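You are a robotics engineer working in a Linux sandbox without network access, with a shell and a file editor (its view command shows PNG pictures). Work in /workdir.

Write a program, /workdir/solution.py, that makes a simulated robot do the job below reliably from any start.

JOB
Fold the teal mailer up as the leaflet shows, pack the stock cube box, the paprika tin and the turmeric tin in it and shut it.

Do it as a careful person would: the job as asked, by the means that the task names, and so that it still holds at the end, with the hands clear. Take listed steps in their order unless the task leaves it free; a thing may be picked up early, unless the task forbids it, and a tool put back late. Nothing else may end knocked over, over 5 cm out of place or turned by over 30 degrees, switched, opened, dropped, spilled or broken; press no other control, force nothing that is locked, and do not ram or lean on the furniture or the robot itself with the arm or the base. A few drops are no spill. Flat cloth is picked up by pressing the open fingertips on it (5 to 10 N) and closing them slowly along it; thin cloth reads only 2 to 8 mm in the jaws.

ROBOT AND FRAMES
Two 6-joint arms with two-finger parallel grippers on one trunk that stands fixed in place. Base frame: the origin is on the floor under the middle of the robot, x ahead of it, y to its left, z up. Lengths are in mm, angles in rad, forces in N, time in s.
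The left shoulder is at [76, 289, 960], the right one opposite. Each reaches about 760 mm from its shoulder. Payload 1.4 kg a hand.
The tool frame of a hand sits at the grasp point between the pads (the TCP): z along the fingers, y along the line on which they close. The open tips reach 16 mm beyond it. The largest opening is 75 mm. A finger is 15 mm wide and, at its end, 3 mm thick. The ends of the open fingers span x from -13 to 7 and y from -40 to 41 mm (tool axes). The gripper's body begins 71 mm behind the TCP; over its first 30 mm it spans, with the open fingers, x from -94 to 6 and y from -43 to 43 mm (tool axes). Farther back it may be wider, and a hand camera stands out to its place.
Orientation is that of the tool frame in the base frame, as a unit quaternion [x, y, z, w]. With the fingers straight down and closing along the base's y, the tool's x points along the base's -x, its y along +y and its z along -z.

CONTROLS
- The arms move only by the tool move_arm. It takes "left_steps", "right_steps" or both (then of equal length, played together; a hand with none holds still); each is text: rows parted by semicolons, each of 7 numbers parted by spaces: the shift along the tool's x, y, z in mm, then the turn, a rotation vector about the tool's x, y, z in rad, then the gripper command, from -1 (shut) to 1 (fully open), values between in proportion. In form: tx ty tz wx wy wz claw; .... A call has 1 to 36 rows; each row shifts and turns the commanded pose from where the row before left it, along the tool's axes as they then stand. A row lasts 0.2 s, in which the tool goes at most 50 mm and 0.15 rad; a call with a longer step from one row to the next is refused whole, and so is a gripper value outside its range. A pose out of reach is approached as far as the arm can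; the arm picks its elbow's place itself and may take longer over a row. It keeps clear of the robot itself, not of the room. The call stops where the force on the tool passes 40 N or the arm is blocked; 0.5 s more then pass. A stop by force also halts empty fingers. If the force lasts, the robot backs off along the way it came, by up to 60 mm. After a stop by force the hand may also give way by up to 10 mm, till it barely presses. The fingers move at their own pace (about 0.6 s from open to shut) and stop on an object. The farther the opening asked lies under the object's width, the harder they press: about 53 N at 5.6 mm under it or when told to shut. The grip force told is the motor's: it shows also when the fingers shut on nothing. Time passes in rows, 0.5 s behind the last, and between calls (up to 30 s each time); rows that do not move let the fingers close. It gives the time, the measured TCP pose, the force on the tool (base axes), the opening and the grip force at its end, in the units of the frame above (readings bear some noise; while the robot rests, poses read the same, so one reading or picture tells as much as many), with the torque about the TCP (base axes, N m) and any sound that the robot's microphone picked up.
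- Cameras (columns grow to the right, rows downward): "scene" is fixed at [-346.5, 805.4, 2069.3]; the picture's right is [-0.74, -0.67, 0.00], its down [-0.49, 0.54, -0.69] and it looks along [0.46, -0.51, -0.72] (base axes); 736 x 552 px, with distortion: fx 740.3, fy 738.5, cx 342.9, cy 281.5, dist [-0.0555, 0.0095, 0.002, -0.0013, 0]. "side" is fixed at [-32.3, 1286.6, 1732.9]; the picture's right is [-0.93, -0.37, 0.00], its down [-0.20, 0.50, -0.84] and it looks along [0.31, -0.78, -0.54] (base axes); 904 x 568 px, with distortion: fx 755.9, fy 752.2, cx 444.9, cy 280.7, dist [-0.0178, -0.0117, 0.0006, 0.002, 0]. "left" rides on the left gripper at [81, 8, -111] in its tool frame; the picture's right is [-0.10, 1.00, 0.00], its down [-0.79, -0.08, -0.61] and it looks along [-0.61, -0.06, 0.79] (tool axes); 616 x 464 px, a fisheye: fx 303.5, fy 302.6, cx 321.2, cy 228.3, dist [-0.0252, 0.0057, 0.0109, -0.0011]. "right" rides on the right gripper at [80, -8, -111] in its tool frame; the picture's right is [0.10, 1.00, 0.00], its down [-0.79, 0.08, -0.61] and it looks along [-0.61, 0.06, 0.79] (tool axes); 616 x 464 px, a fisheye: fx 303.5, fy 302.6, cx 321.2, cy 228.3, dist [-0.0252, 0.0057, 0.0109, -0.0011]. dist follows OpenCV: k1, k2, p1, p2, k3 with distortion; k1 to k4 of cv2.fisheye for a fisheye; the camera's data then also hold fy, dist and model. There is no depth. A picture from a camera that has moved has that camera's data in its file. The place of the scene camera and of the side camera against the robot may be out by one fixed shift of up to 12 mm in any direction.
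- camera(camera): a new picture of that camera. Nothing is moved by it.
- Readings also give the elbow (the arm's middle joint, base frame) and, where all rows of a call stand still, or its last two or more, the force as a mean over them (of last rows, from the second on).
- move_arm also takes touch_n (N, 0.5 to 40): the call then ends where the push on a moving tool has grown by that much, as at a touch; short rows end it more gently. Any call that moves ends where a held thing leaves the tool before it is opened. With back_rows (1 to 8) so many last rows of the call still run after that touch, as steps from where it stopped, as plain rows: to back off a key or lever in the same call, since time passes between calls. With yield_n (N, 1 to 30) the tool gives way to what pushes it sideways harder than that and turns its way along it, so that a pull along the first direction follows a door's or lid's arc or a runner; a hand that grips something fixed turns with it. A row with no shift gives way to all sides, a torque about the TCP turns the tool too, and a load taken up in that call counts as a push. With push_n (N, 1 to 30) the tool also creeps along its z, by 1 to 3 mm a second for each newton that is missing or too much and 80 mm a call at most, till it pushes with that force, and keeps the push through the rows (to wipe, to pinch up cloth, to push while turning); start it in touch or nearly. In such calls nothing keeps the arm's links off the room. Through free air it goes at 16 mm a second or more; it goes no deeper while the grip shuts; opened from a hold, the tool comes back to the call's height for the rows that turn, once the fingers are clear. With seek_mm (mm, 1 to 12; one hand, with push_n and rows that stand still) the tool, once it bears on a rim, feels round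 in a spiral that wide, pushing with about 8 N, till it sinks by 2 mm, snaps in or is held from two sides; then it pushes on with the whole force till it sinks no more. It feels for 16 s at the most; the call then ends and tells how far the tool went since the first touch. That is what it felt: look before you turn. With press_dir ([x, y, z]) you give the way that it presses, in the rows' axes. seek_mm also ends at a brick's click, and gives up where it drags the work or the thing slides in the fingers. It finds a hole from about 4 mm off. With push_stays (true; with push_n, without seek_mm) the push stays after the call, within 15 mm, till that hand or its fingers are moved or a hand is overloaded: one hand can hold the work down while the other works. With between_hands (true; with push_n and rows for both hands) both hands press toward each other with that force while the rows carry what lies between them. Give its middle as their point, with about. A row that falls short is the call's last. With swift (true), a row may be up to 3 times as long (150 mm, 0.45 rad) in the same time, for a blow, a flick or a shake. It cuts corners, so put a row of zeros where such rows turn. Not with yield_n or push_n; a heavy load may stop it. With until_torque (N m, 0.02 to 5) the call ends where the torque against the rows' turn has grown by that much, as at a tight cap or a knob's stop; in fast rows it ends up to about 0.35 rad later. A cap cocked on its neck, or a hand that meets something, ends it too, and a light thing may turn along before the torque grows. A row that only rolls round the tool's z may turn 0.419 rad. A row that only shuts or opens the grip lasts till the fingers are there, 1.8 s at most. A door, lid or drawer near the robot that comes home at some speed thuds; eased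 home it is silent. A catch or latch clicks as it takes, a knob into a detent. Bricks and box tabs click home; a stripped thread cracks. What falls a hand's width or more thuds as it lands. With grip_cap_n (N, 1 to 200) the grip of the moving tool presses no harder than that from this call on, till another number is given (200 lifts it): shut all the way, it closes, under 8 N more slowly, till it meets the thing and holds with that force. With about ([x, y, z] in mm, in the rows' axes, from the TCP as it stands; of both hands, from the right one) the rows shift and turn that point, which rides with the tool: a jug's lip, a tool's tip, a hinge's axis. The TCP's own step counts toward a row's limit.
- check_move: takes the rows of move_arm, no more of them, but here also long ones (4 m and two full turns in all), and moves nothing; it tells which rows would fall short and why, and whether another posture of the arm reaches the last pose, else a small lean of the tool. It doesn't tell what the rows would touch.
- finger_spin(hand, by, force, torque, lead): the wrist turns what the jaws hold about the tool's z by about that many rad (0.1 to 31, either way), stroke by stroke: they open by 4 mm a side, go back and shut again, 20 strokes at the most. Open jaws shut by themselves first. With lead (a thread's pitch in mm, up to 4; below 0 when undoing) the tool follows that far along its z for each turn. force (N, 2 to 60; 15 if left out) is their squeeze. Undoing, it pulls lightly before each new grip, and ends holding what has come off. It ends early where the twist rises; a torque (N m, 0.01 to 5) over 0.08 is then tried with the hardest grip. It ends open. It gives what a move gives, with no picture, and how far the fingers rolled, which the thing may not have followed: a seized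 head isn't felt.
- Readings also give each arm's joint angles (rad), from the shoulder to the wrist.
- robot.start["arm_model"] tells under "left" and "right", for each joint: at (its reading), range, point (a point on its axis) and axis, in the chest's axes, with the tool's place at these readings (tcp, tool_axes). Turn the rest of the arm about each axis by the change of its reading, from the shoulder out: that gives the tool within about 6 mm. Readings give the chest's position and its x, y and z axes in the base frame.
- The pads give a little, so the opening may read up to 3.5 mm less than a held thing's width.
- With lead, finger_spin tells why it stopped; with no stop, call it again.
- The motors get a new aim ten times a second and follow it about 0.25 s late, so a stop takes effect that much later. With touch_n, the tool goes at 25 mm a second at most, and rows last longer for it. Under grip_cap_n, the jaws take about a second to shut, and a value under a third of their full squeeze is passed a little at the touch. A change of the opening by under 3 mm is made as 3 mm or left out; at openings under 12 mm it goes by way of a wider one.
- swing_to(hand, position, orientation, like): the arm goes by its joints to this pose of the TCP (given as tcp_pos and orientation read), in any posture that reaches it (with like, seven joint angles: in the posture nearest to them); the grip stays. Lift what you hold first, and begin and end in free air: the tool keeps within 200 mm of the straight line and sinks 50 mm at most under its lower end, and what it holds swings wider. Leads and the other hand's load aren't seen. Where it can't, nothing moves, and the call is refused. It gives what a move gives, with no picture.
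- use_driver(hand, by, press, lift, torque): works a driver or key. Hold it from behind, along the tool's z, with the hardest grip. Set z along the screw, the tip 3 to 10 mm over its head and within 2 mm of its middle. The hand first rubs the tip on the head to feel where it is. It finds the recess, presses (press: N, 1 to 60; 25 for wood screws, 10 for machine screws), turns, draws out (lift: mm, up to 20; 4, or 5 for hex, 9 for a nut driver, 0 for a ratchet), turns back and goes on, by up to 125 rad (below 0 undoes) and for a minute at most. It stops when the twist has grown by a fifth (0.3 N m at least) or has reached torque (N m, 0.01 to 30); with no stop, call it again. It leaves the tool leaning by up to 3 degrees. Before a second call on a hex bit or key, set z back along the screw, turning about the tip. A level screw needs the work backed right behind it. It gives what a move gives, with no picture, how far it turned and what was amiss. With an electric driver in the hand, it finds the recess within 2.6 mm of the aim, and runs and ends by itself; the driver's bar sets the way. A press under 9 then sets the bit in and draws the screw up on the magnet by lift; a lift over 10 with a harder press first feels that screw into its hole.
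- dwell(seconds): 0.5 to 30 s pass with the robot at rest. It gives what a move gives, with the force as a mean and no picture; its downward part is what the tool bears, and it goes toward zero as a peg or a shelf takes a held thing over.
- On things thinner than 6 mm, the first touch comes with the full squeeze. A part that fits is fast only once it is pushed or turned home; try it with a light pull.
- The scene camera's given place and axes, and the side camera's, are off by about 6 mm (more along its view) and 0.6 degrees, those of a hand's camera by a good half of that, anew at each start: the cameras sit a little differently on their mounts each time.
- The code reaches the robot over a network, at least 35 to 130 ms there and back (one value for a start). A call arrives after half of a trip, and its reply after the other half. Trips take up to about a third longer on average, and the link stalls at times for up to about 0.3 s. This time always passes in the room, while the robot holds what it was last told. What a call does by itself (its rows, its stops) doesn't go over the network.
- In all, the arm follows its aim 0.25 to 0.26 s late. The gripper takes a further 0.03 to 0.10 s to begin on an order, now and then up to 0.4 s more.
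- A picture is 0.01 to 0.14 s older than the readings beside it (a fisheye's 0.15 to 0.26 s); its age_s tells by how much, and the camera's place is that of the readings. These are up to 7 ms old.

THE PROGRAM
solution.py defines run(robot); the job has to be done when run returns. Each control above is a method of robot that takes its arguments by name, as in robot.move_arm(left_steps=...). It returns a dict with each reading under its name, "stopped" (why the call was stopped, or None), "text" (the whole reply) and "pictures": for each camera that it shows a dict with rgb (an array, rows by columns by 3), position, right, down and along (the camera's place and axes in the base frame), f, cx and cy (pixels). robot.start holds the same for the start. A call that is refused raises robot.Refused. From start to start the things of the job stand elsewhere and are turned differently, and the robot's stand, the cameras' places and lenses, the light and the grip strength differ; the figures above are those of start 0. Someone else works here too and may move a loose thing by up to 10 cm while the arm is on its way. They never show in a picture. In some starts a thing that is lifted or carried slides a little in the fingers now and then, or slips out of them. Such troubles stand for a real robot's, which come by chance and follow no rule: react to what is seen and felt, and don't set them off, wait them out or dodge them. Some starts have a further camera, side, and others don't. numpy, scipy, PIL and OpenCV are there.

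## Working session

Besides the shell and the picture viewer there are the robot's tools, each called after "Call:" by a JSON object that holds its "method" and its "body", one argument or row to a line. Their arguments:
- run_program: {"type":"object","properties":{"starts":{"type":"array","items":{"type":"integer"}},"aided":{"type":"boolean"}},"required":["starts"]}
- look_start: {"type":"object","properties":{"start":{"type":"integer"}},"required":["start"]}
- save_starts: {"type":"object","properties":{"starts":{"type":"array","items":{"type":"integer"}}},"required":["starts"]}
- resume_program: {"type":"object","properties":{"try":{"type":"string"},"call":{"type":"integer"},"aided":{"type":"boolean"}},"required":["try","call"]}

Start 0 reads:
time_s: 0.0
left_tcp_pos: [321.4, 89.4, 953.7]
left_orientation: [0.002, 1.0, -0.006, 0.002]
left_ft_force: [0.7, 0.1, 0.8]
left_ft_torque: [-0.01, 0.01, -0.02]
left_gripper_width: 75.1
left_grasp_force: 0.1
left_joint angles: [0.6, 0.375, 0.0, 1.482, 1.274, 1.564, 0.597]
left_elbow: [156.2, 233.9, 1205.9]
right_tcp_pos: [232.0, -495.5, 988.6]
right_orientation: [0.001, 1.0, -0.006, 0.0]
right_ft_force: [0.2, -0.5, 0.1]
right_ft_torque: [0.0, -0.01, 0.01]
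right_gripper_width: 75.1
right_grasp_force: 0.1
right_joint angles: [-0.731, 0.065, 0.0, 1.724, 1.344, 1.58, -0.73]
right_elbow: [88.0, -325.1, 1223.1]
chest position: [-0.1, -0.1, 959.9]
chest axes: [[1.0, -0.0002, 0.0], [0.0002, 1.0, 0.0], [0.0, 0.0, 1.0]]
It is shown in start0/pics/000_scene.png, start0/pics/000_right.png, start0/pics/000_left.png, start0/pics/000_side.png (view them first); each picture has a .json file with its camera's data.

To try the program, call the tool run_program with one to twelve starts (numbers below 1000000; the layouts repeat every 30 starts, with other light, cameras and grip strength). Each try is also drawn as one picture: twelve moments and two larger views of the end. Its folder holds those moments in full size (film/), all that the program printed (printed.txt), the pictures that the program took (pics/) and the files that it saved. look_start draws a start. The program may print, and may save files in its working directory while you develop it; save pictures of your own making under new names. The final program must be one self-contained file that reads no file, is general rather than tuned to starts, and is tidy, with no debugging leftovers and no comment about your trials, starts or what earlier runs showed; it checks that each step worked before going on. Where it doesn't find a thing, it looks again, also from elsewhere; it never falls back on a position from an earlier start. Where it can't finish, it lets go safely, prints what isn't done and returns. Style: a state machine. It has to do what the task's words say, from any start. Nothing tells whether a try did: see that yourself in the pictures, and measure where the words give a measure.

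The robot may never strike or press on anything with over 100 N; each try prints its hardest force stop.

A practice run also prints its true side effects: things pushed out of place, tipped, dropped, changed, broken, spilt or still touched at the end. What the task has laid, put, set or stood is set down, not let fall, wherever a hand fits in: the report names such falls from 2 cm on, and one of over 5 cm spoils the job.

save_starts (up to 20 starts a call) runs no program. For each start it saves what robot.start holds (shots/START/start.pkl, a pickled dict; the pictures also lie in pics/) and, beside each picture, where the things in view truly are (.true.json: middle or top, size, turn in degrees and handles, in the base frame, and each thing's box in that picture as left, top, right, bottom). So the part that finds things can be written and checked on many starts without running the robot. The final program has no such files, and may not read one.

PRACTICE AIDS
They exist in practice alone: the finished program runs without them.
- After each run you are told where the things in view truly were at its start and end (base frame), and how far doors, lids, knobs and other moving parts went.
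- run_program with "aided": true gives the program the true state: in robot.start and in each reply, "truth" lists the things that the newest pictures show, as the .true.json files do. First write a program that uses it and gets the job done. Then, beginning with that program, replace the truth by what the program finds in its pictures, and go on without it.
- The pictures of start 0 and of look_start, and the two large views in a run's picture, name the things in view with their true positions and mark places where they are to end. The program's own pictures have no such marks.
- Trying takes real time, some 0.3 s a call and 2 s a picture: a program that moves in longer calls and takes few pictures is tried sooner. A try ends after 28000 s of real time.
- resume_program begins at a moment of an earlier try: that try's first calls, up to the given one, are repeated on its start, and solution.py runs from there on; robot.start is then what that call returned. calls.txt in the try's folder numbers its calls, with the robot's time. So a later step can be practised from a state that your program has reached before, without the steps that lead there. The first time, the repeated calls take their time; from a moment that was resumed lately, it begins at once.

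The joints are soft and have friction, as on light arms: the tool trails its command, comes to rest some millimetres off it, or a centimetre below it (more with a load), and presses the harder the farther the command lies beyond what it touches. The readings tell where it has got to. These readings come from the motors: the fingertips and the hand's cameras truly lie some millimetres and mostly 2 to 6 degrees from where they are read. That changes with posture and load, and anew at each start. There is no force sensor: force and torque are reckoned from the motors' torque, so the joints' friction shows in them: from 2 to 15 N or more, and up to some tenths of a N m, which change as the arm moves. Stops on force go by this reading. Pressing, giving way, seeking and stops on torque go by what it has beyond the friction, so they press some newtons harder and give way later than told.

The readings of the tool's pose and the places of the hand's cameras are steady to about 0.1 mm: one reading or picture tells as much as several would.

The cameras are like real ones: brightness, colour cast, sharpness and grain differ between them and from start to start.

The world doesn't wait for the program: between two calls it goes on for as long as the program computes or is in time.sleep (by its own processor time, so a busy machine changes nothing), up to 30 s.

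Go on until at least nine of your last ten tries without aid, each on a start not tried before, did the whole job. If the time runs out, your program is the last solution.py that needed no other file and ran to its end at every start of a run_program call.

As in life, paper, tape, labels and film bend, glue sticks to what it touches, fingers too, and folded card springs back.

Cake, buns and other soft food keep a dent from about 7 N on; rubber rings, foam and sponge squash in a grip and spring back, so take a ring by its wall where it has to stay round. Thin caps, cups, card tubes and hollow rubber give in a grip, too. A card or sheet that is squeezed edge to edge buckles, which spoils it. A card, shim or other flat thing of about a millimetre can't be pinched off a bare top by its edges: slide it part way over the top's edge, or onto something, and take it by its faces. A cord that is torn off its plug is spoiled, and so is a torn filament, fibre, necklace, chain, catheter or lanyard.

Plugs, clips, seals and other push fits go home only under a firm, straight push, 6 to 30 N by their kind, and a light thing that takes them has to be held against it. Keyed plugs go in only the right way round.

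```bash
cd /workdir; ls -laR . | head -50; nproc; free -g; python3 -c "import cv2, numpy, scipy; print(cv2.__version__, numpy.__version__, scipy.__version__)"; pip list 2>/dev/null
```

```text
.:
total 16
drwxr-xr-x  4 agent agent 4096 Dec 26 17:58 .
drwxr-xr-x 22 root  root  4096 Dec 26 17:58 ..
drwxr-xr-x  2 agent agent 4096 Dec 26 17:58 pics
drwxr-xr-x  3 agent agent 4096 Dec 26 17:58 start0

./pics:
total 8
drwxr-xr-x 2 agent agent 4096 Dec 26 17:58 .
drwxr-xr-x 4 agent agent 4096 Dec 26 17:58 ..

./start0:
total 12
drwxr-xr-x 3 agent agent 4096 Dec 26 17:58 .
drwxr-xr-x 4 agent agent 4096 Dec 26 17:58 ..
drwxr-xr-x 2 agent agent 4096 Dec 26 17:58 pics

./start0/pics:
total 2116
drwxr-xr-x 2 agent agent   4096 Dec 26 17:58 .
drwxr-xr-x 3 agent agent   4096 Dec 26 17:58 ..
-rw-r--r-- 1 agent agent    274 Jan  1  1970 000_left.json
-rw-r--r-- 1 agent agent 448542 Jan  1  1970 000_left.png
-rw-r--r-- 1 agent agent    273 Jan  1  1970 000_right.json
-rw-r--r-- 1 agent agent 377066 Jan  1  1970 000_right.png
-rw-r--r-- 1 agent agent    275 Jan  1  1970 000_scene.json
-rw-r--r-- 1 agent agent 618992 Jan  1  1970 000_scene.png
-rw-r--r-- 1 agent agent    275 Jan  1  1970 000_side.json
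-rw-r--r-- 1 agent agent 686817 Jan  1  1970 000_side.png
2
               total        used        free      shared  buff/cache   available
Mem:               3           0           3           0           0           3
Swap:              0           0           0
4.12.0 2.3.5 1.16.1
```

View /workdir/start0/pics/000_scene.png

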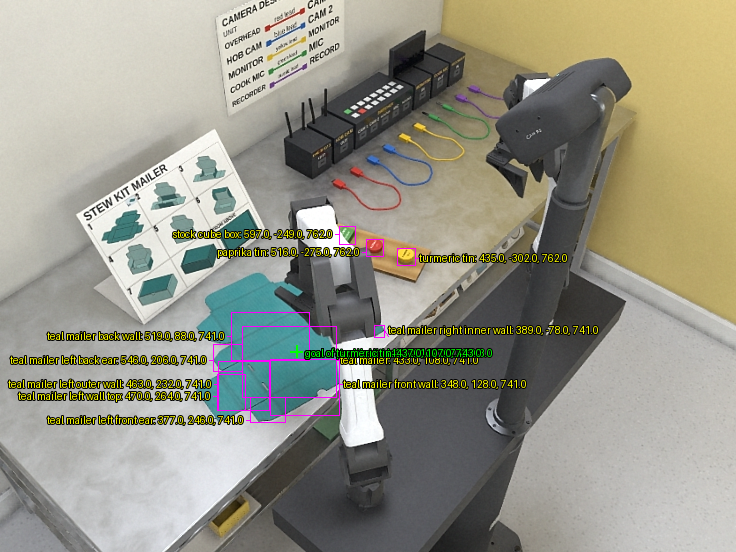

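View /workdir/start0/pics/000_side.png

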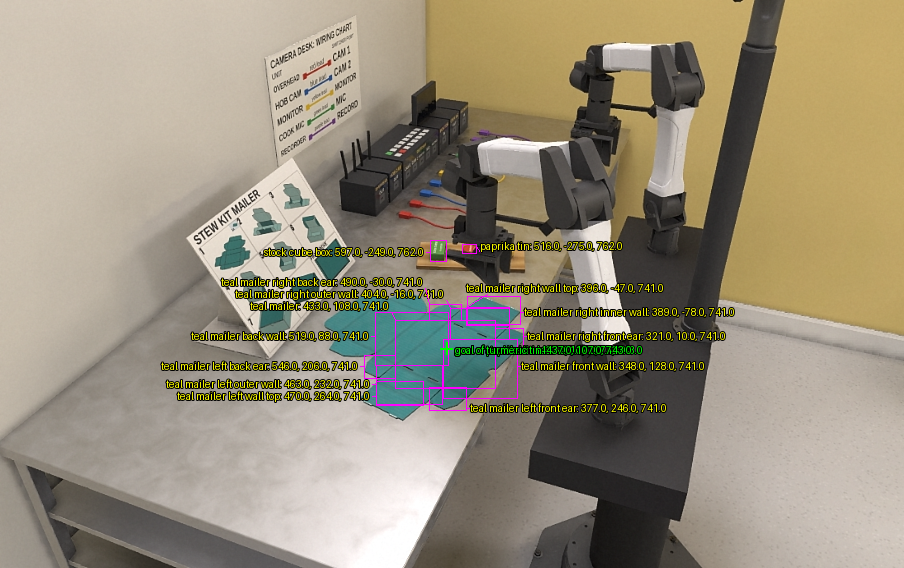

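View /workdir/start0/pics/000_left.png

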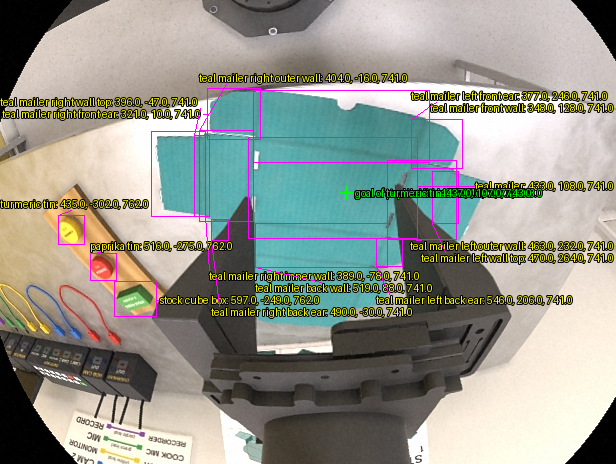

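View /workdir/start0/pics/000_right.png

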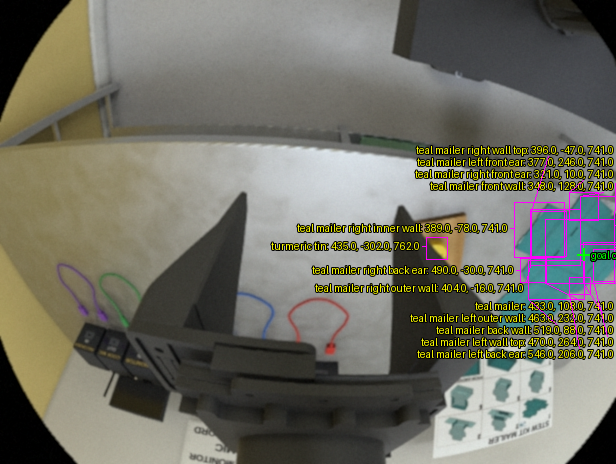

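Call:
{"method": "save_starts", "body": {
  "starts": [0,1,2,3,4,5,6,7,8,9,10,11,12,13,14,15,16,17,18,19]
}}

```text
shots/0: start.pkl, pics/000_scene.true.json, pics/000_right.true.json, pics/000_left.true.json, pics/000_side.true.json
shots/1: start.pkl, pics/000_scene.true.json, pics/000_right.true.json, pics/000_left.true.json, pics/000_side.true.json
shots/2: start.pkl, pics/000_scene.true.json, pics/000_right.true.json, pics/000_left.true.json, pics/000_side.true.json
shots/3: start.pkl, pics/000_scene.true.json, pics/000_right.true.json, pics/000_left.true.json, pics/000_side.true.json
shots/4: start.pkl, pics/000_scene.true.json, pics/000_right.true.json, pics/000_left.true.json, pics/000_side.true.json
shots/5: start.pkl, pics/000_scene.true.json, pics/000_right.true.json, pics/000_left.true.json, pics/000_side.true.json
shots/6: start.pkl, pics/000_scene.true.json, pics/000_right.true.json, pics/000_left.true.json, pics/000_side.true.json
shots/7: start.pkl, pics/000_scene.true.json, pics/000_right.true.json, pics/000_left.true.json, pics/000_side.true.json
shots/8: start.pkl, pics/000_scene.true.json, pics/000_right.true.json, pics/000_left.true.json, pics/000_side.true.json
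shots/9: start.pkl, pics/000_scene.true.json, pics/000_right.true.json, pics/000_left.true.json, pics/000_side.true.json
shots/10: start.pkl, pics/000_scene.true.json, pics/000_right.true.json, pics/000_left.true.json, pics/000_side.true.json
shots/11: start.pkl, pics/000_scene.true.json, pics/000_right.true.json, pics/000_left.true.json, pics/000_side.true.json
shots/12: start.pkl, pics/000_scene.true.json, pics/000_right.true.json, pics/000_left.true.json, pics/000_side.true.json
shots/13: start.pkl, pics/000_scene.true.json, pics/000_right.true.json, pics/000_left.true.json, pics/000_side.true.json
shots/14: start.pkl, pics/000_scene.true.json, pics/000_right.true.json, pics/000_left.true.json, pics/000_side.true.json
shots/15: start.pkl, pics/000_scene.true.json, pics/000_right.true.json, pics/000_left.true.json, pics/000_side.true.json
shots/16: start.pkl, pics/000_scene.true.json, pics/000_right.true.json, pics/000_left.true.json, pics/000_side.true.json
shots/17: start.pkl, pics/000_scene.true.json, pics/000_right.true.json, pics/000_left.true.json, pics/000_side.true.json
shots/18: start.pkl, pics/000_scene.true.json, pics/000_right.true.json, pics/000_left.true.json, pics/000_side.true.json
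shots/19: start.pkl, pics/000_scene.true.json, pics/000_right.true.json, pics/000_left.true.json, pics/000_side.true.json
```

```bash
cd /workdir; cat start0/pics/*.json; ls -R . | head -60
```

```text
{"position": [240.5, 98.8, 1064.5], "right": [0.1021, 0.9947, -0.0128], "down": [0.7838, -0.0724, 0.6168], "along": [0.6126, -0.0729, -0.7871], "f": 303.5, "cx": 321.2, "cy": 228.3, "fy": 302.6, "dist": [-0.0252, 0.0057, 0.0109, -0.0011], "model": "fisheye", "age_s": 0.231}{"position": [150.4, -502.1, 1099.5], "right": [-0.0954, 0.9953, -0.013], "down": [0.7867, 0.0834, 0.6116], "along": [0.6099, 0.0481, -0.791], "f": 303.5, "cx": 321.2, "cy": 228.3, "fy": 302.6, "dist": [-0.0252, 0.0057, 0.0109, -0.0011], "model": "fisheye", "age_s": 0.231}{"position": [-346.5, 805.4, 2069.3], "right": [-0.7406, -0.672, 0.0], "down": [-0.4856, 0.5352, -0.6912], "along": [0.4645, -0.5119, -0.7227], "f": 740.3, "cx": 342.9, "cy": 281.5, "fy": 738.5, "dist": [-0.0555, 0.0095, 0.002, -0.0013, 0], "model": "radial", "age_s": 0.085}{"position": [-32.3, 1286.6, 1732.9], "right": [-0.9297, -0.3682, 0.0], "down": [-0.1983, 0.5008, -0.8426], "along": [0.3103, -0.7834, -0.5386], "f": 755.9, "cx": 444.9, "cy": 280.7, "fy": 752.2, "dist": [-0.0178, -0.0117, 0.0006, 0.002, 0], "model": "radial", "age_s": 0.07}.:
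pics
shots
start0

./pics:

./shots:
0
1
10
11
12
13
14
15
16
17
18
19
2
3
4
5
6
7
8
9

./shots/0:
pics
start.pkl

./shots/0/pics:
000_left.json
000_left.png
000_left.true.json
000_right.json
000_right.png
000_right.true.json
000_scene.json
000_scene.png
000_scene.true.json
000_side.json
000_side.png
000_side.true.json

./shots/1:
pics
start.pkl

./shots/1/pics:
000_left.json
000_left.png
000_left.true.json
000_right.json
000_right.png
000_right.true.json
000_scene.json
000_scene.png
```

```bash
cd /workdir; cat shots/0/pics/000_left.true.json; echo; cat shots/0/pics/000_side.true.json; python3 -c "
import pickle,numpy as np
d=pickle.load(open('shots/0/start.pkl','rb'))
for k,v in d.items():
    if k=='pictures':
        for c,p in v.items(): print(c,{a:(b.shape if hasattr(b,'shape') and a=='rgb' else b) for a,b in p.items()})
    else: print(k,repr(v))
"
```

```text
{"time_s": 0.0, "things": [{"name": "teal mailer", "centre": [433.0, 108.0, 741.0], "size": [196.0, 118.0, 3.0], "yaw": -103.0, "tilt": 0, "foot_top_z": [740.0, 743.0], "box": [248, 137, 417, 238]}, {"name": "stock cube box", "centre": [597.0, -249.0, 762.0], "size": [68.0, 36.0, 20.0], "yaw": -72.0, "tilt": 0, "foot_top_z": [752.0, 772.0], "box": [114, 281, 156, 316]}, {"name": "teal mailer inside", "top": [437.0, 107.0, 743.0], "size": [152.0, 91.0], "yaw": -103.0}, {"name": "paprika tin", "centre": [516.0, -275.0, 762.0], "size": [44.0, 44.0, 20.0], "yaw": -72.0, "tilt": 0, "foot_top_z": [752.0, 772.0], "box": [90, 253, 116, 280]}, {"name": "turmeric tin", "centre": [435.0, -302.0, 762.0], "size": [44.0, 44.0, 20.0], "yaw": -72.0, "tilt": 0, "foot_top_z": [752.0, 772.0], "box": [58, 215, 84, 244]}, {"name": "teal mailer front wall", "centre": [348.0, 128.0, 741.0], "moves": "turns", "axis": [0.23, 0.97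, 0.0], "pivot": [376.0, 122.0, 741.0], "now": 0.0, "shut_open": [90.0, 0.0], "box": [253, 90, 429, 162]}, {"name": "teal mailer right front ear", "centre": [321.0, 10.0, 741.0], "handles": [[320.0, -11.0, 741.0]], "moves": "turns", "axis": [-0.97, 0.23, 0.0], "pivot": [325.0, 36.0, 741.0], "now": -0.0, "shut_open": [90.0, 0.0], "box": [207, 88, 260, 139]}, {"name": "teal mailer right outer wall", "centre": [404.0, -16.0, 741.0], "moves": "turns", "axis": [-0.97, 0.23, 0.0], "pivot": [410.0, 13.0, 741.0], "now": -0.0, "shut_open": [90.0, 0.0], "box": [199, 130, 253, 221]}, {"name": "teal mailer left front ear", "centre": [377.0, 246.0, 741.0], "handles": [[386.0, 265.0, 741.0]], "moves": "turns", "axis": [0.97, -0.23, 0.0], "pivot": [369.0, 221.0, 741.0], "now": -0.0, "shut_open": [90.0, 0.0], "box": [411, 119, 462, 168]}, {"name": "teal mailer right wall top", "centre": [396.0, -47.0, 741.0], "moves": "turns", "axis": [-0.97, 0.23, 0.0], "pivot": [397.0, -44.0, 741.0], "now": 0.0, "shut_open": [90.0, 0.0], "box": [194, 135, 209, 216]}, {"name": "teal mailer right inner wall", "centre": [389.0, -78.0, 741.0], "handles": [[384.0, -98.0, 741.0]], "moves": "turns", "axis": [-0.97, 0.23, 0.0], "pivot": [395.0, -51.0, 741.0], "now": 0.0, "shut_open": [90.0, 0.0], "box": [151, 131, 205, 216]}, {"name": "teal mailer left outer wall", "centre": [463.0, 232.0, 741.0], "moves": "turns", "axis": [0.97, -0.23, 0.0], "pivot": [456.0, 204.0, 741.0], "now": -0.0, "shut_open": [90.0, 0.0], "box": [387, 160, 456, 239]}, {"name": "teal mailer back wall", "centre": [519.0, 88.0, 741.0], "moves": "turns", "axis": [-0.23, -0.97, 0.0], "pivot": [491.0, 95.0, 741.0], "now": -0.0, "shut_open": [90.0, 0.0], "box": [255, 223, 387, 267]}, {"name": "teal mailer right back ear", "centre": [490.0, -30.0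, 741.0], "handles": [[481.0, -49.0, 741.0]], "moves": "turns", "axis": [-0.97, 0.23, 0.0], "pivot": [498.0, -5.0, 741.0], "now": 0.0, "shut_open": [90.0, 0.0], "box": [211, 219, 228, 240]}, {"name": "teal mailer left wall top", "centre": [470.0, 264.0, 741.0], "moves": "turns", "axis": [0.97, -0.23, 0.0], "pivot": [469.0, 260.0, 741.0], "now": 0.0, "shut_open": [90.0, 0.0], "box": [432, 171, 458, 223]}, {"name": "teal mailer left back ear", "centre": [546.0, 206.0, 741.0], "handles": [[547.0, 227.0, 741.0]], "moves": "turns", "axis": [0.97, -0.23, 0.0], "pivot": [541.0, 180.0, 741.0], "now": 0.0, "shut_open": [90.0, 0.0], "box": [376, 238, 402, 266]}]}
{"time_s": 0.0, "things": [{"name": "teal mailer", "centre": [433.0, 108.0, 741.0], "size": [196.0, 118.0, 3.0], "yaw": -103.0, "tilt": 0, "foot_top_z": [740.0, 743.0], "box": [395, 320, 495, 388]}, {"name": "stock cube box", "centre": [597.0, -249.0, 762.0], "size": [68.0, 36.0, 20.0], "yaw": -72.0, "tilt": 0, "foot_top_z": [752.0, 772.0], "box": [430, 240, 446, 261]}, {"name": "teal mailer inside", "top": [437.0, 107.0, 743.0], "size": [152.0, 91.0], "yaw": -103.0}, {"name": "paprika tin", "centre": [516.0, -275.0, 762.0], "size": [44.0, 44.0, 20.0], "yaw": -72.0, "tilt": 0, "foot_top_z": [752.0, 772.0], "box": [462, 244, 476, 253]}, {"name": "turmeric tin", "centre": [435.0, -302.0, 762.0], "size": [44.0, 44.0, 20.0], "yaw": -72.0, "tilt": 0, "foot_top_z": [752.0, 772.0]}, {"name": "teal mailer front wall", "centre": [348.0, 128.0, 741.0], "moves": "turns", "axis": [0.23, 0.97, 0.0], "pivot": [376.0, 122.0, 741.0], "now": 0.0, "shut_open": [90.0, 0.0], "box": [443, 339, 517, 398]}, {"name": "teal mailer right front ear", "centre": [321.0, 10.0, 741.0], "handles": [[320.0, -11.0, 741.0]], "moves": "turns", "axis": [-0.97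, 0.23, 0.0], "pivot": [325.0, 36.0, 741.0], "now": -0.0, "shut_open": [90.0, 0.0], "box": [495, 328, 523, 348]}, {"name": "teal mailer right outer wall", "centre": [404.0, -16.0, 741.0], "moves": "turns", "axis": [-0.97, 0.23, 0.0], "pivot": [410.0, 13.0, 741.0], "now": -0.0, "shut_open": [90.0, 0.0], "box": [450, 308, 509, 339]}, {"name": "teal mailer left front ear", "centre": [377.0, 246.0, 741.0], "handles": [[386.0, 265.0, 741.0]], "moves": "turns", "axis": [0.97, -0.23, 0.0], "pivot": [369.0, 221.0, 741.0], "now": -0.0, "shut_open": [90.0, 0.0], "box": [429, 387, 466, 410]}, {"name": "teal mailer right wall top", "centre": [396.0, -47.0, 741.0], "moves": "turns", "axis": [-0.97, 0.23, 0.0], "pivot": [397.0, -44.0, 741.0], "now": 0.0, "shut_open": [90.0, 0.0], "box": [466, 307, 509, 325]}, {"name": "teal mailer right inner wall", "centre": [389.0, -78.0, 741.0], "handles": [[384.0, -98.0, 741.0]], "moves": "turns", "axis": [-0.97, 0.23, 0.0], "pivot": [395.0, -51.0, 741.0], "now": 0.0, "shut_open": [90.0, 0.0], "box": [467, 296, 520, 324]}, {"name": "teal mailer left outer wall", "centre": [463.0, 232.0, 741.0], "moves": "turns", "axis": [0.97, -0.23, 0.0], "pivot": [456.0, 204.0, 741.0], "now": -0.0, "shut_open": [90.0, 0.0], "box": [376, 365, 442, 404]}, {"name": "teal mailer back wall", "centre": [519.0, 88.0, 741.0], "moves": "turns", "axis": [-0.23, -0.97, 0.0], "pivot": [491.0, 95.0, 741.0], "now": -0.0, "shut_open": [90.0, 0.0], "box": [375, 312, 448, 365]}, {"name": "teal mailer right back ear", "centre": [490.0, -30.0, 741.0], "handles": [[481.0, -49.0, 741.0]], "moves": "turns", "axis": [-0.97, 0.23, 0.0], "pivot": [498.0, -5.0, 741.0], "now": 0.0, "shut_open": [90.0, 0.0], "box": [429, 304, 461, 320]}, {"name": "teal mailer left wall top", "centre": [470.0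, 264.0, 741.0], "moves": "turns", "axis": [0.97, -0.23, 0.0], "pivot": [469.0, 260.0, 741.0], "now": 0.0, "shut_open": [90.0, 0.0], "box": [376, 381, 423, 405]}, {"name": "teal mailer left back ear", "centre": [546.0, 206.0, 741.0], "handles": [[547.0, 227.0, 741.0]], "moves": "turns", "axis": [0.97, -0.23, 0.0], "pivot": [541.0, 180.0, 741.0], "now": 0.0, "shut_open": [90.0, 0.0], "box": [364, 355, 395, 378]}]}stopped None
text 'time_s: 0.0\nleft_tcp_pos: [321.4, 89.4, 953.7]\nleft_orientation: [0.002, 1.0, -0.006, 0.002]\nleft_ft_force: [0.7, 0.1, 0.8]\nleft_ft_torque: [-0.01, 0.01, -0.02]\nleft_gripper_width: 75.1\nleft_grasp_force: 0.1\nleft_joint angles: [0.6, 0.375, 0.0, 1.482, 1.274, 1.564, 0.597]\nleft_elbow: [156.2, 233.9, 1205.9]\nright_tcp_pos: [232.0, -495.5, 988.6]\nright_orientation: [0.001, 1.0, -0.006, 0.0]\nright_ft_force: [0.2, -0.5, 0.1]\nright_ft_torque: [0.0, -0.01, 0.01]\nright_gripper_width: 75.1\nright_grasp_force: 0.1\nright_joint angles: [-0.731, 0.065, 0.0, 1.724, 1.344, 1.58, -0.73]\nright_elbow: [88.0, -325.1, 1223.1]\nchest position: [-0.1, -0.1, 959.9]\nchest axes: [[1.0, -0.0002, 0.0], [0.0002, 1.0, 0.0], [0.0, 0.0, 1.0]]'
time_s 0.0
left_tcp_pos [321.4, 89.4, 953.7]
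left_orientation [0.002, 1.0, -0.006, 0.002]
left_ft_force [0.7, 0.1, 0.8]
left_ft_torque [-0.01, 0.01, -0.02]
left_gripper_width 75.1
left_grasp_force 0.1
left_joint angles [0.6, 0.375, 0.0, 1.482, 1.274, 1.564, 0.597]
left_elbow [156.2, 233.9, 1205.9]
right_tcp_pos [232.0, -495.5, 988.6]
right_orientation [0.001, 1.0, -0.006, 0.0]
right_ft_force [0.2, -0.5, 0.1]
right_ft_torque [0.0, -0.01, 0.01]
right_gripper_width 75.1
right_grasp_force 0.1
right_joint angles [-0.731, 0.065, 0.0, 1.724, 1.344, 1.58, -0.73]
right_elbow [88.0, -325.1, 1223.1]
chest position [-0.1, -0.1, 959.9]
chest axes [[1.0, -0.0002, 0.0], [0.0002, 1.0, 0.0], [0.0, 0.0, 1.0]]
scene {'position': array([-346.5,  805.4, 2069.3]), 'right': array([-0.7406, -0.672 ,  0.    ]), 'down': array([-0.4856,  0.5352, -0.6912]), 'along': array([ 0.4645, -0.5119, -0.7227]), 'f': 740.3, 'cx': 342.9, 'cy': 281.5, 'fy': 738.5, 'dist': array([-0.0555,  0.0095,  0.002 , -0.0013,  0.    ]), 'model': 'radial', 'age_s': 0.085, 'rgb': (552, 736, 3)}
right {'position': array([ 150.4, -502.1, 1099.5]), 'right': array([-0.0954,  0.9953, -0.013 ]), 'down': array([0.7867, 0.0834, 0.6116]), 'along': array([ 0.6099,  0.0481, -0.791 ]), 'f': 303.5, 'cx': 321.2, 'cy': 228.3, 'fy': 302.6, 'dist': array([-0.0252,  0.0057,  0.0109, -0.0011]), 'model': 'fisheye', 'age_s': 0.231, 'rgb': (464, 616, 3)}
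left {'position': array([ 240.5,   98.8, 1064.5]), 'right': array([ 0.1021,  0.9947, -0.0128]), 'down': array([ 0.7838, -0.0724,  0.6168]), 'along': array([ 0.6126, -0.0729, -0.7871]), 'f': 303.5, 'cx': 321.2, 'cy': 228.3, 'fy': 302.6, 'dist': array([-0.0252,  0.0057,  0.0109, -0.0011]), 'model': 'fisheye', 'age_s': 0.231, 'rgb': (464, 616, 3)}
side {'position': array([ -32.3, 1286.6, 1732.9]), 'right': array([-0.9297, -0.3682,  0.    ]), 'down': array([-0.1983,  0.5008, -0.8426]), 'along': array([ 0.3103, -0.7834, -0.5386]), 'f': 755.9, 'cx': 444.9, 'cy': 280.7, 'fy': 752.2, 'dist': array([-0.0178, -0.0117,  0.0006,  0.002 ,  0.    ]), 'model': 'radial', 'age_s': 0.07, 'rgb': (568, 904, 3)}
arm_model {'left': {'at': [0.60039, 0.37455, 0.0, 1.48196, 1.27479, 1.56329, 0.59655], 'range': [[-2.58309, 3.01942], [-1.53589, 2.05949], [0.0, 0.0], [0.03491, 3.05433], [-1.53589, 1.53589], [0.03491, 3.10669], [-2.05949, 2.05949]], 'point': [[60.0, 300.0, -40.9], [76.5, 288.7, 0.0], [76.5, 288.7, 0.0], [156.2, 234.1, 245.7], [364.1, 91.7, 234.2], [397.3, 69.0, 160.6], [364.9, 90.9, 124.9]], 'axis': [[0.0, 0.0, -1.0], [0.565, 0.8251, 0.0], [0.0, 0.0, 0.0], [0.565, 0.8251, 0.0], [0.565, 0.8251, 0.0], [0.8251, -0.5649, 0.0103], [-0.0043, 0.012, 0.9999]], 'slides': [False, False, False, False, False, False, False], 'tcp': [321.5, 89.5, -6.3], 'tool_axes': [[-1.0, 0.0039, -0.0043], [0.0039, 0.9999, -0.012], [0.0043, -0.012, -0.9999]]}, 'right': {'at': [-0.73077, 0.06493, 0.0, 1.72491, 1.3439, 1.57935, -0.72937], 'range': [[-2.58309, 3.01942], [-1.53589, 2.05949], [0.0, 0.0], [0.03491, 3.05433], [-1.53589, 1.53589], [0.03491, 3.10669], [-2.05949, 2.05949]], 'point': [[60.0, -300.0, -40.9], [74.9, -313.3, 0.0], [74.9, -313.3, 0.0], [87.7, -324.8, 263.4], [275.4, -493.1, 268.8], [305.3, -519.9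, 195.1], [275.9, -493.9, 159.5]], 'axis': [[0.0, 0.0, 1.0], [0.6675, 0.7446, 0.0], [0.0, 0.0, 0.0], [0.6675, 0.7446, 0.0], [0.6675, 0.7446, 0.0], [-0.7446, 0.6675, -0.0079], [0.0002, -0.0117, -0.9999]], 'slides': [False, False, False, False, False, False, False], 'tcp': [231.9, -495.4, 28.5], 'tool_axes': [[-1.0, 0.0015, -0.0002], [0.0015, 0.9999, -0.0117], [0.0002, -0.0117, -0.9999]]}}
```

View /workdir/shots/0/pics/000_scene.png

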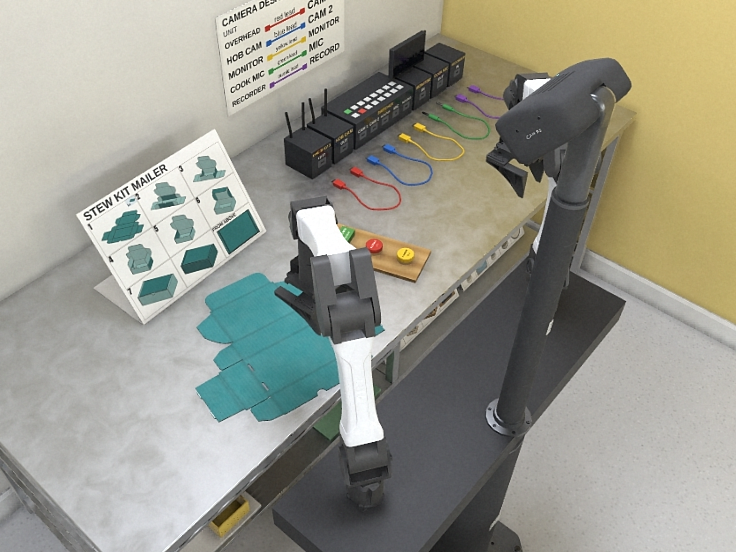

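```bash
cd /workdir; cat > summ.py <<'E'
import json,glob,pickle,sys,numpy as np
for s in range(30):
    try: d=pickle.load(open(f'shots/{s}/start.pkl','rb'))
    except: continue
    T={}
    for f in glob.glob(f'shots/{s}/pics/*.true.json'):
        for t in json.load(open(f))['things']: T.setdefault(t['name'],t)
    o=f'{s}: cams {list(d["pictures"])} L{d["left_tcp_pos"]} R{d["right_tcp_pos"]} chest {d["chest position"]}\n   '
    for n,t in T.items():
        if 'size' in t: o+=f' | {n} {t.get("centre",t.get("top"))} {t["size"]} {t["yaw"]}'
    print(o)
    if s<3: print([n for n in T])
E
python3 summ.py
python3 -c "
from PIL import Image
ims=[Image.open(f'shots/{s}/pics/000_scene.png') for s in range(1,7)]
W=Image.new('RGB',(736*3,552*2))
for i,im in enumerate(ims): W.paste(im.resize((736,552)),(i%3*736,i//3*552))
W.save('/tmp/a.png')
"
```

```text
0: cams ['scene', 'right', 'left', 'side'] L[321.4, 89.4, 953.7] R[232.0, -495.5, 988.6] chest [-0.1, -0.1, 959.9]
    | teal mailer [433.0, 108.0, 741.0] [196.0, 118.0, 3.0] -103.0 | stock cube box [597.0, -249.0, 762.0] [68.0, 36.0, 20.0] -72.0 | teal mailer inside [437.0, 107.0, 743.0] [152.0, 91.0] -103.0 | paprika tin [516.0, -275.0, 762.0] [44.0, 44.0, 20.0] -72.0 | turmeric tin [435.0, -302.0, 762.0] [44.0, 44.0, 20.0] -72.0
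['teal mailer', 'stock cube box', 'teal mailer inside', 'paprika tin', 'turmeric tin', 'teal mailer front wall', 'teal mailer right front ear', 'teal mailer right outer wall', 'teal mailer left front ear', 'teal mailer right wall top', 'teal mailer right inner wall', 'teal mailer left outer wall', 'teal mailer back wall', 'teal mailer right back ear', 'teal mailer left wall top', 'teal mailer left back ear']
1: cams ['scene', 'right', 'left', 'side'] L[344.9, 194.6, 953.4] R[278.1, -446.3, 983.2] chest [0.0, 0.0, 960.1]
    | teal mailer [408.0, 227.0, 741.0] [196.0, 118.0, 3.0] -99.0 | stock cube box [503.0, -135.0, 762.0] [68.0, 36.0, 20.0] 90.0 | teal mailer inside [412.0, 227.0, 743.0] [152.0, 91.0] -99.0 | paprika tin [588.0, -135.0, 762.0] [44.0, 44.0, 20.0] 90.0 | turmeric tin [673.0, -134.0, 762.0] [44.0, 44.0, 20.0] 90.0
['teal mailer', 'stock cube box', 'teal mailer inside', 'paprika tin', 'turmeric tin', 'teal mailer front wall', 'teal mailer right front ear', 'teal mailer right outer wall', 'teal mailer right wall top', 'teal mailer back wall', 'teal mailer left front ear', 'teal mailer right inner wall', 'teal mailer right back ear', 'teal mailer left outer wall', 'teal mailer left wall top', 'teal mailer left back ear']
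2: cams ['scene', 'right', 'left', 'side'] L[299.5, 147.6, 989.1] R[268.0, -453.4, 991.7] chest [-0.0, 0.0, 959.8]
    | teal mailer [439.0, 197.0, 741.0] [196.0, 118.0, 3.0] -80.0 | stock cube box [432.0, -128.0, 762.0] [68.0, 36.0, 20.0] 68.0 | teal mailer inside [443.0, 197.0, 743.0] [152.0, 91.0] -80.0 | paprika tin [511.0, -159.0, 762.0] [44.0, 44.0, 20.0] 68.0 | turmeric tin [590.0, -191.0, 762.0] [44.0, 44.0, 20.0] 68.0
['teal mailer', 'stock cube box', 'teal mailer inside', 'paprika tin', 'turmeric tin', 'teal mailer front wall', 'teal mailer right front ear', 'teal mailer left front ear', 'teal mailer right outer wall', 'teal mailer right wall top', 'teal mailer left outer wall', 'teal mailer right inner wall', 'teal mailer back wall', 'teal mailer left wall top', 'teal mailer right back ear', 'teal mailer left inner wall']
3: cams ['scene', 'right', 'left', 'side'] L[260.2, 77.6, 984.1] R[357.4, -165.5, 953.4] chest [-0.1, -0.1, 959.9]
    | teal mailer [451.0, 131.0, 741.0] [196.0, 118.0, 3.0] -113.0 | stock cube box [636.0, -157.0, 762.0] [68.0, 36.0, 20.0] -70.0 | teal mailer inside [455.0, 130.0, 743.0] [152.0, 91.0] -113.0 | paprika tin [556.0, -186.0, 762.0] [44.0, 44.0, 20.0] -70.0 | turmeric tin [476.0, -215.0, 762.0] [44.0, 44.0, 20.0] -70.0 | goods board [556.0, -186.0, 746.0] [120.0, 270.0, 12.0] -70.0
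4: cams ['scene', 'right', 'left', 'side'] L[331.0, 214.1, 987.9] R[289.3, -425.7, 952.3] chest [-0.1, 0.1, 960.0]
    | teal mailer [502.0, 274.0, 741.0] [196.0, 118.0, 3.0] -95.0 | stock cube box [631.0, -65.0, 762.0] [68.0, 36.0, 20.0] -79.0 | teal mailer inside [506.0, 274.0, 743.0] [152.0, 91.0] -95.0 | paprika tin [548.0, -81.0, 762.0] [44.0, 44.0, 20.0] -79.0 | turmeric tin [464.0, -98.0, 762.0] [44.0, 44.0, 20.0] -79.0
5: cams ['scene', 'right', 'left', 'side'] L[324.3, 75.4, 954.2] R[273.9, -575.7, 955.5] chest [-0.2, -0.0, 959.9]
    | teal mailer [444.0, 105.0, 741.0] [196.0, 118.0, 3.0] -127.0 | stock cube box [400.0, -291.0, 762.0] [68.0, 36.0, 20.0] 82.0 | teal mailer inside [447.0, 103.0, 743.0] [152.0, 91.0] -127.0 | paprika tin [484.0, -303.0, 762.0] [44.0, 44.0, 20.0] 82.0 | turmeric tin [568.0, -315.0, 762.0] [44.0, 44.0, 20.0] 82.0
6: cams ['scene', 'right', 'left', 'side'] L[271.3, 33.6, 984.2] R[332.0, -284.4, 953.1] chest [0.1, -0.1, 960.2]
    | teal mailer [412.0, 79.0, 741.0] [196.0, 118.0, 3.0] -81.0 | stock cube box [572.0, -306.0, 762.0] [68.0, 36.0, 20.0] -75.0 | teal mailer inside [416.0, 80.0, 743.0] [152.0, 91.0] -81.0 | paprika tin [490.0, -328.0, 762.0] [44.0, 44.0, 20.0] -75.0 | turmeric tin [407.0, -350.0, 762.0] [44.0, 44.0, 20.0] -75.0 | goods board [490.0, -328.0, 746.0] [120.0, 270.0, 12.0] -75.0
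7: cams ['scene', 'right', 'left', 'side'] L[267.7, 59.9, 953.3] R[295.2, -261.1, 1022.5] chest [0.1, 0.0, 959.9]
    | teal mailer [440.0, 37.0, 741.0] [196.0, 118.0, 3.0] -68.0 | stock cube box [542.0, -317.0, 762.0] [68.0, 36.0, 20.0] -112.0 | teal mailer inside [444.0, 39.0, 743.0] [152.0, 91.0] -68.0 | paprika tin [464.0, -285.0, 762.0] [44.0, 44.0, 20.0] -112.0 | turmeric tin [385.0, -253.0, 762.0] [44.0, 44.0, 20.0] -112.0 | goods board [464.0, -285.0, 746.0] [120.0, 270.0, 12.0] -112.0
8: cams ['scene', 'right', 'left', 'side'] L[254.5, 96.0, 1007.0] R[361.2, -209.4, 952.7] chest [0.0, -0.0, 960.1]
    | teal mailer [376.0, 186.0, 741.0] [196.0, 118.0, 3.0] -99.0 | stock cube box [397.0, -119.0, 762.0] [68.0, 36.0, 20.0] 2.0 | teal mailer inside [380.0, 185.0, 743.0] [152.0, 91.0] -99.0 | paprika tin [400.0, -204.0, 762.0] [44.0, 44.0, 20.0] 2.0 | turmeric tin [404.0, -289.0, 762.0] [44.0, 44.0, 20.0] 2.0 | goods board [400.0, -204.0, 746.0] [120.0, 270.0, 12.0] 2.0
9: cams ['scene', 'right', 'left', 'side'] L[308.6, 124.2, 996.1] R[265.7, -457.3, 1021.5] chest [-0.0, 0.0, 960.0]
    | teal mailer [472.0, 160.0, 741.0] [196.0, 118.0, 3.0] -84.0 | stock cube box [548.0, -142.0, 762.0] [68.0, 36.0, 20.0] 93.0 | teal mailer inside [476.0, 160.0, 743.0] [152.0, 91.0] -84.0 | paprika tin [633.0, -137.0, 762.0] [44.0, 44.0, 20.0] 93.0 | turmeric tin [718.0, -133.0, 762.0] [44.0, 44.0, 20.0] 93.0
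10: cams ['scene', 'right', 'left', 'side'] L[260.7, 77.0, 1017.5] R[277.6, -572.3, 954.2] chest [-0.2, 0.3, 960.2]
    | teal mailer [447.0, 109.0, 741.0] [196.0, 118.0, 3.0] -101.0 | stock cube box [490.0, -382.0, 762.0] [68.0, 36.0, 20.0] -180.0 | teal mailer inside [451.0, 109.0, 743.0] [152.0, 91.0] -101.0 | paprika tin [490.0, -297.0, 762.0] [44.0, 44.0, 20.0] -180.0 | turmeric tin [490.0, -212.0, 762.0] [44.0, 44.0, 20.0] -180.0 | goods board [490.0, -297.0, 746.0] [120.0, 270.0, 12.0] -180.0
11: cams ['scene', 'right', 'left', 'side'] L[269.4, 41.7, 953.8] R[279.2, -572.0, 954.0] chest [0.1, -0.0, 959.9]
    | teal mailer [364.0, 84.0, 741.0] [196.0, 118.0, 3.0] -96.0 | stock cube box [683.0, -249.0, 762.0] [68.0, 36.0, 20.0] -71.0 | teal mailer inside [368.0, 84.0, 743.0] [152.0, 91.0] -96.0 | paprika tin [603.0, -277.0, 762.0] [44.0, 44.0, 20.0] -71.0 | turmeric tin [523.0, -305.0, 762.0] [44.0, 44.0, 20.0] -71.0
12: cams ['scene', 'right', 'left', 'side'] L[312.8, 114.5, 954.4] R[246.1, -482.5, 983.8] chest [-0.0, 0.0, 960.2]
    | teal mailer [429.0, 129.0, 741.0] [196.0, 118.0, 3.0] -120.0 | stock cube box [551.0, -202.0, 762.0] [68.0, 36.0, 20.0] -80.0 | teal mailer inside [432.0, 127.0, 743.0] [152.0, 91.0] -120.0 | paprika tin [467.0, -217.0, 762.0] [44.0, 44.0, 20.0] -80.0 | turmeric tin [383.0, -232.0, 762.0] [44.0, 44.0, 20.0] -80.0
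13: cams ['scene', 'right', 'left', 'side'] L[319.1, 234.9, 997.8] R[362.1, -469.3, 953.2] chest [0.0, -0.1, 960.0]
    | teal mailer [337.0, 221.0, 741.0] [196.0, 118.0, 3.0] -115.0 | stock cube box [594.0, -46.0, 762.0] [68.0, 36.0, 20.0] -80.0 | teal mailer inside [341.0, 219.0, 743.0] [152.0, 91.0] -115.0 | paprika tin [511.0, -61.0, 762.0] [44.0, 44.0, 20.0] -80.0 | turmeric tin [427.0, -76.0, 762.0] [44.0, 44.0, 20.0] -80.0
14: cams ['scene', 'right', 'left', 'side'] L[316.3, 104.0, 954.5] R[344.4, -193.1, 954.3] chest [0.1, 0.0, 960.0]
    | teal mailer [479.0, 175.0, 741.0] [196.0, 118.0, 3.0] -130.0 | stock cube box [576.0, -178.0, 762.0] [68.0, 36.0, 20.0] -78.0 | teal mailer inside [482.0, 172.0, 743.0] [152.0, 91.0] -130.0 | paprika tin [493.0, -195.0, 762.0] [44.0, 44.0, 20.0] -78.0 | turmeric tin [410.0, -212.0, 762.0] [44.0, 44.0, 20.0] -78.0 | goods board [493.0, -195.0, 746.0] [120.0, 270.0, 12.0] -78.0
15: cams ['scene', 'right', 'left', 'side'] L[379.1, 229.2, 954.2] R[281.1, -434.5, 981.1] chest [0.1, 0.1, 959.8]
    | teal mailer [459.0, 252.0, 741.0] [196.0, 118.0, 3.0] -90.0 | stock cube box [689.0, -59.0, 762.0] [68.0, 36.0, 20.0] -53.0 | teal mailer inside [463.0, 252.0, 743.0] [152.0, 91.0] -90.0 | paprika tin [621.0, -110.0, 762.0] [44.0, 44.0, 20.0] -53.0 | turmeric tin [553.0, -162.0, 762.0] [44.0, 44.0, 20.0] -53.0
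16: cams ['scene', 'right', 'left', 'side'] L[354.3, 175.5, 953.6] R[282.3, -434.9, 952.9] chest [-0.1, -0.1, 959.9]
    | teal mailer [491.0, 245.0, 741.0] [196.0, 118.0, 3.0] -88.0 | stock cube box [659.0, -114.0, 762.0] [68.0, 36.0, 20.0] -101.0 | teal mailer inside [495.0, 245.0, 743.0] [152.0, 91.0] -88.0 | paprika tin [576.0, -98.0, 762.0] [44.0, 44.0, 20.0] -101.0 | turmeric tin [492.0, -82.0, 762.0] [44.0, 44.0, 20.0] -101.0
17: cams ['scene', 'right', 'left', 'side'] L[274.3, 3.5, 980.6] R[284.5, -272.4, 1010.0] chest [0.1, 0.1, 959.9]
    | teal mailer [449.0, 5.0, 741.0] [196.0, 118.0, 3.0] -86.0 | stock cube box [659.0, -268.0, 762.0] [68.0, 36.0, 20.0] -54.0 | teal mailer inside [453.0, 5.0, 743.0] [152.0, 91.0] -86.0 | paprika tin [590.0, -317.0, 762.0] [44.0, 44.0, 20.0] -54.0 | turmeric tin [521.0, -367.0, 762.0] [44.0, 44.0, 20.0] -54.0
18: cams ['scene', 'right', 'left', 'side'] L[357.2, 166.2, 953.1] R[308.8, -123.5, 953.0] chest [0.0, 0.1, 959.9]
    | teal mailer [374.0, 206.0, 741.0] [196.0, 118.0, 3.0] -105.0 | stock cube box [403.0, -96.0, 762.0] [68.0, 36.0, 20.0] -15.0 | teal mailer inside [378.0, 205.0, 743.0] [152.0, 91.0] -105.0 | paprika tin [381.0, -178.0, 762.0] [44.0, 44.0, 20.0] -15.0 | turmeric tin [360.0, -260.0, 762.0] [44.0, 44.0, 20.0] -15.0 | goods board [381.0, -178.0, 746.0] [120.0, 270.0, 12.0] -15.0
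19: cams ['scene', 'right', 'left', 'side'] L[312.1, 115.6, 953.8] R[305.4, -133.5, 993.9] chest [-0.0, 0.0, 960.0]
    | teal mailer [397.0, 197.0, 741.0] [196.0, 118.0, 3.0] -73.0 | stock cube box [417.0, -284.0, 762.0] [68.0, 36.0, 20.0] 174.0 | teal mailer inside [401.0, 198.0, 743.0] [152.0, 91.0] -73.0 | paprika tin [426.0, -200.0, 762.0] [44.0, 44.0, 20.0] 174.0 | turmeric tin [435.0, -115.0, 762.0] [44.0, 44.0, 20.0] 174.0 | goods board [426.0, -200.0, 746.0] [120.0, 270.0, 12.0] 174.0
```

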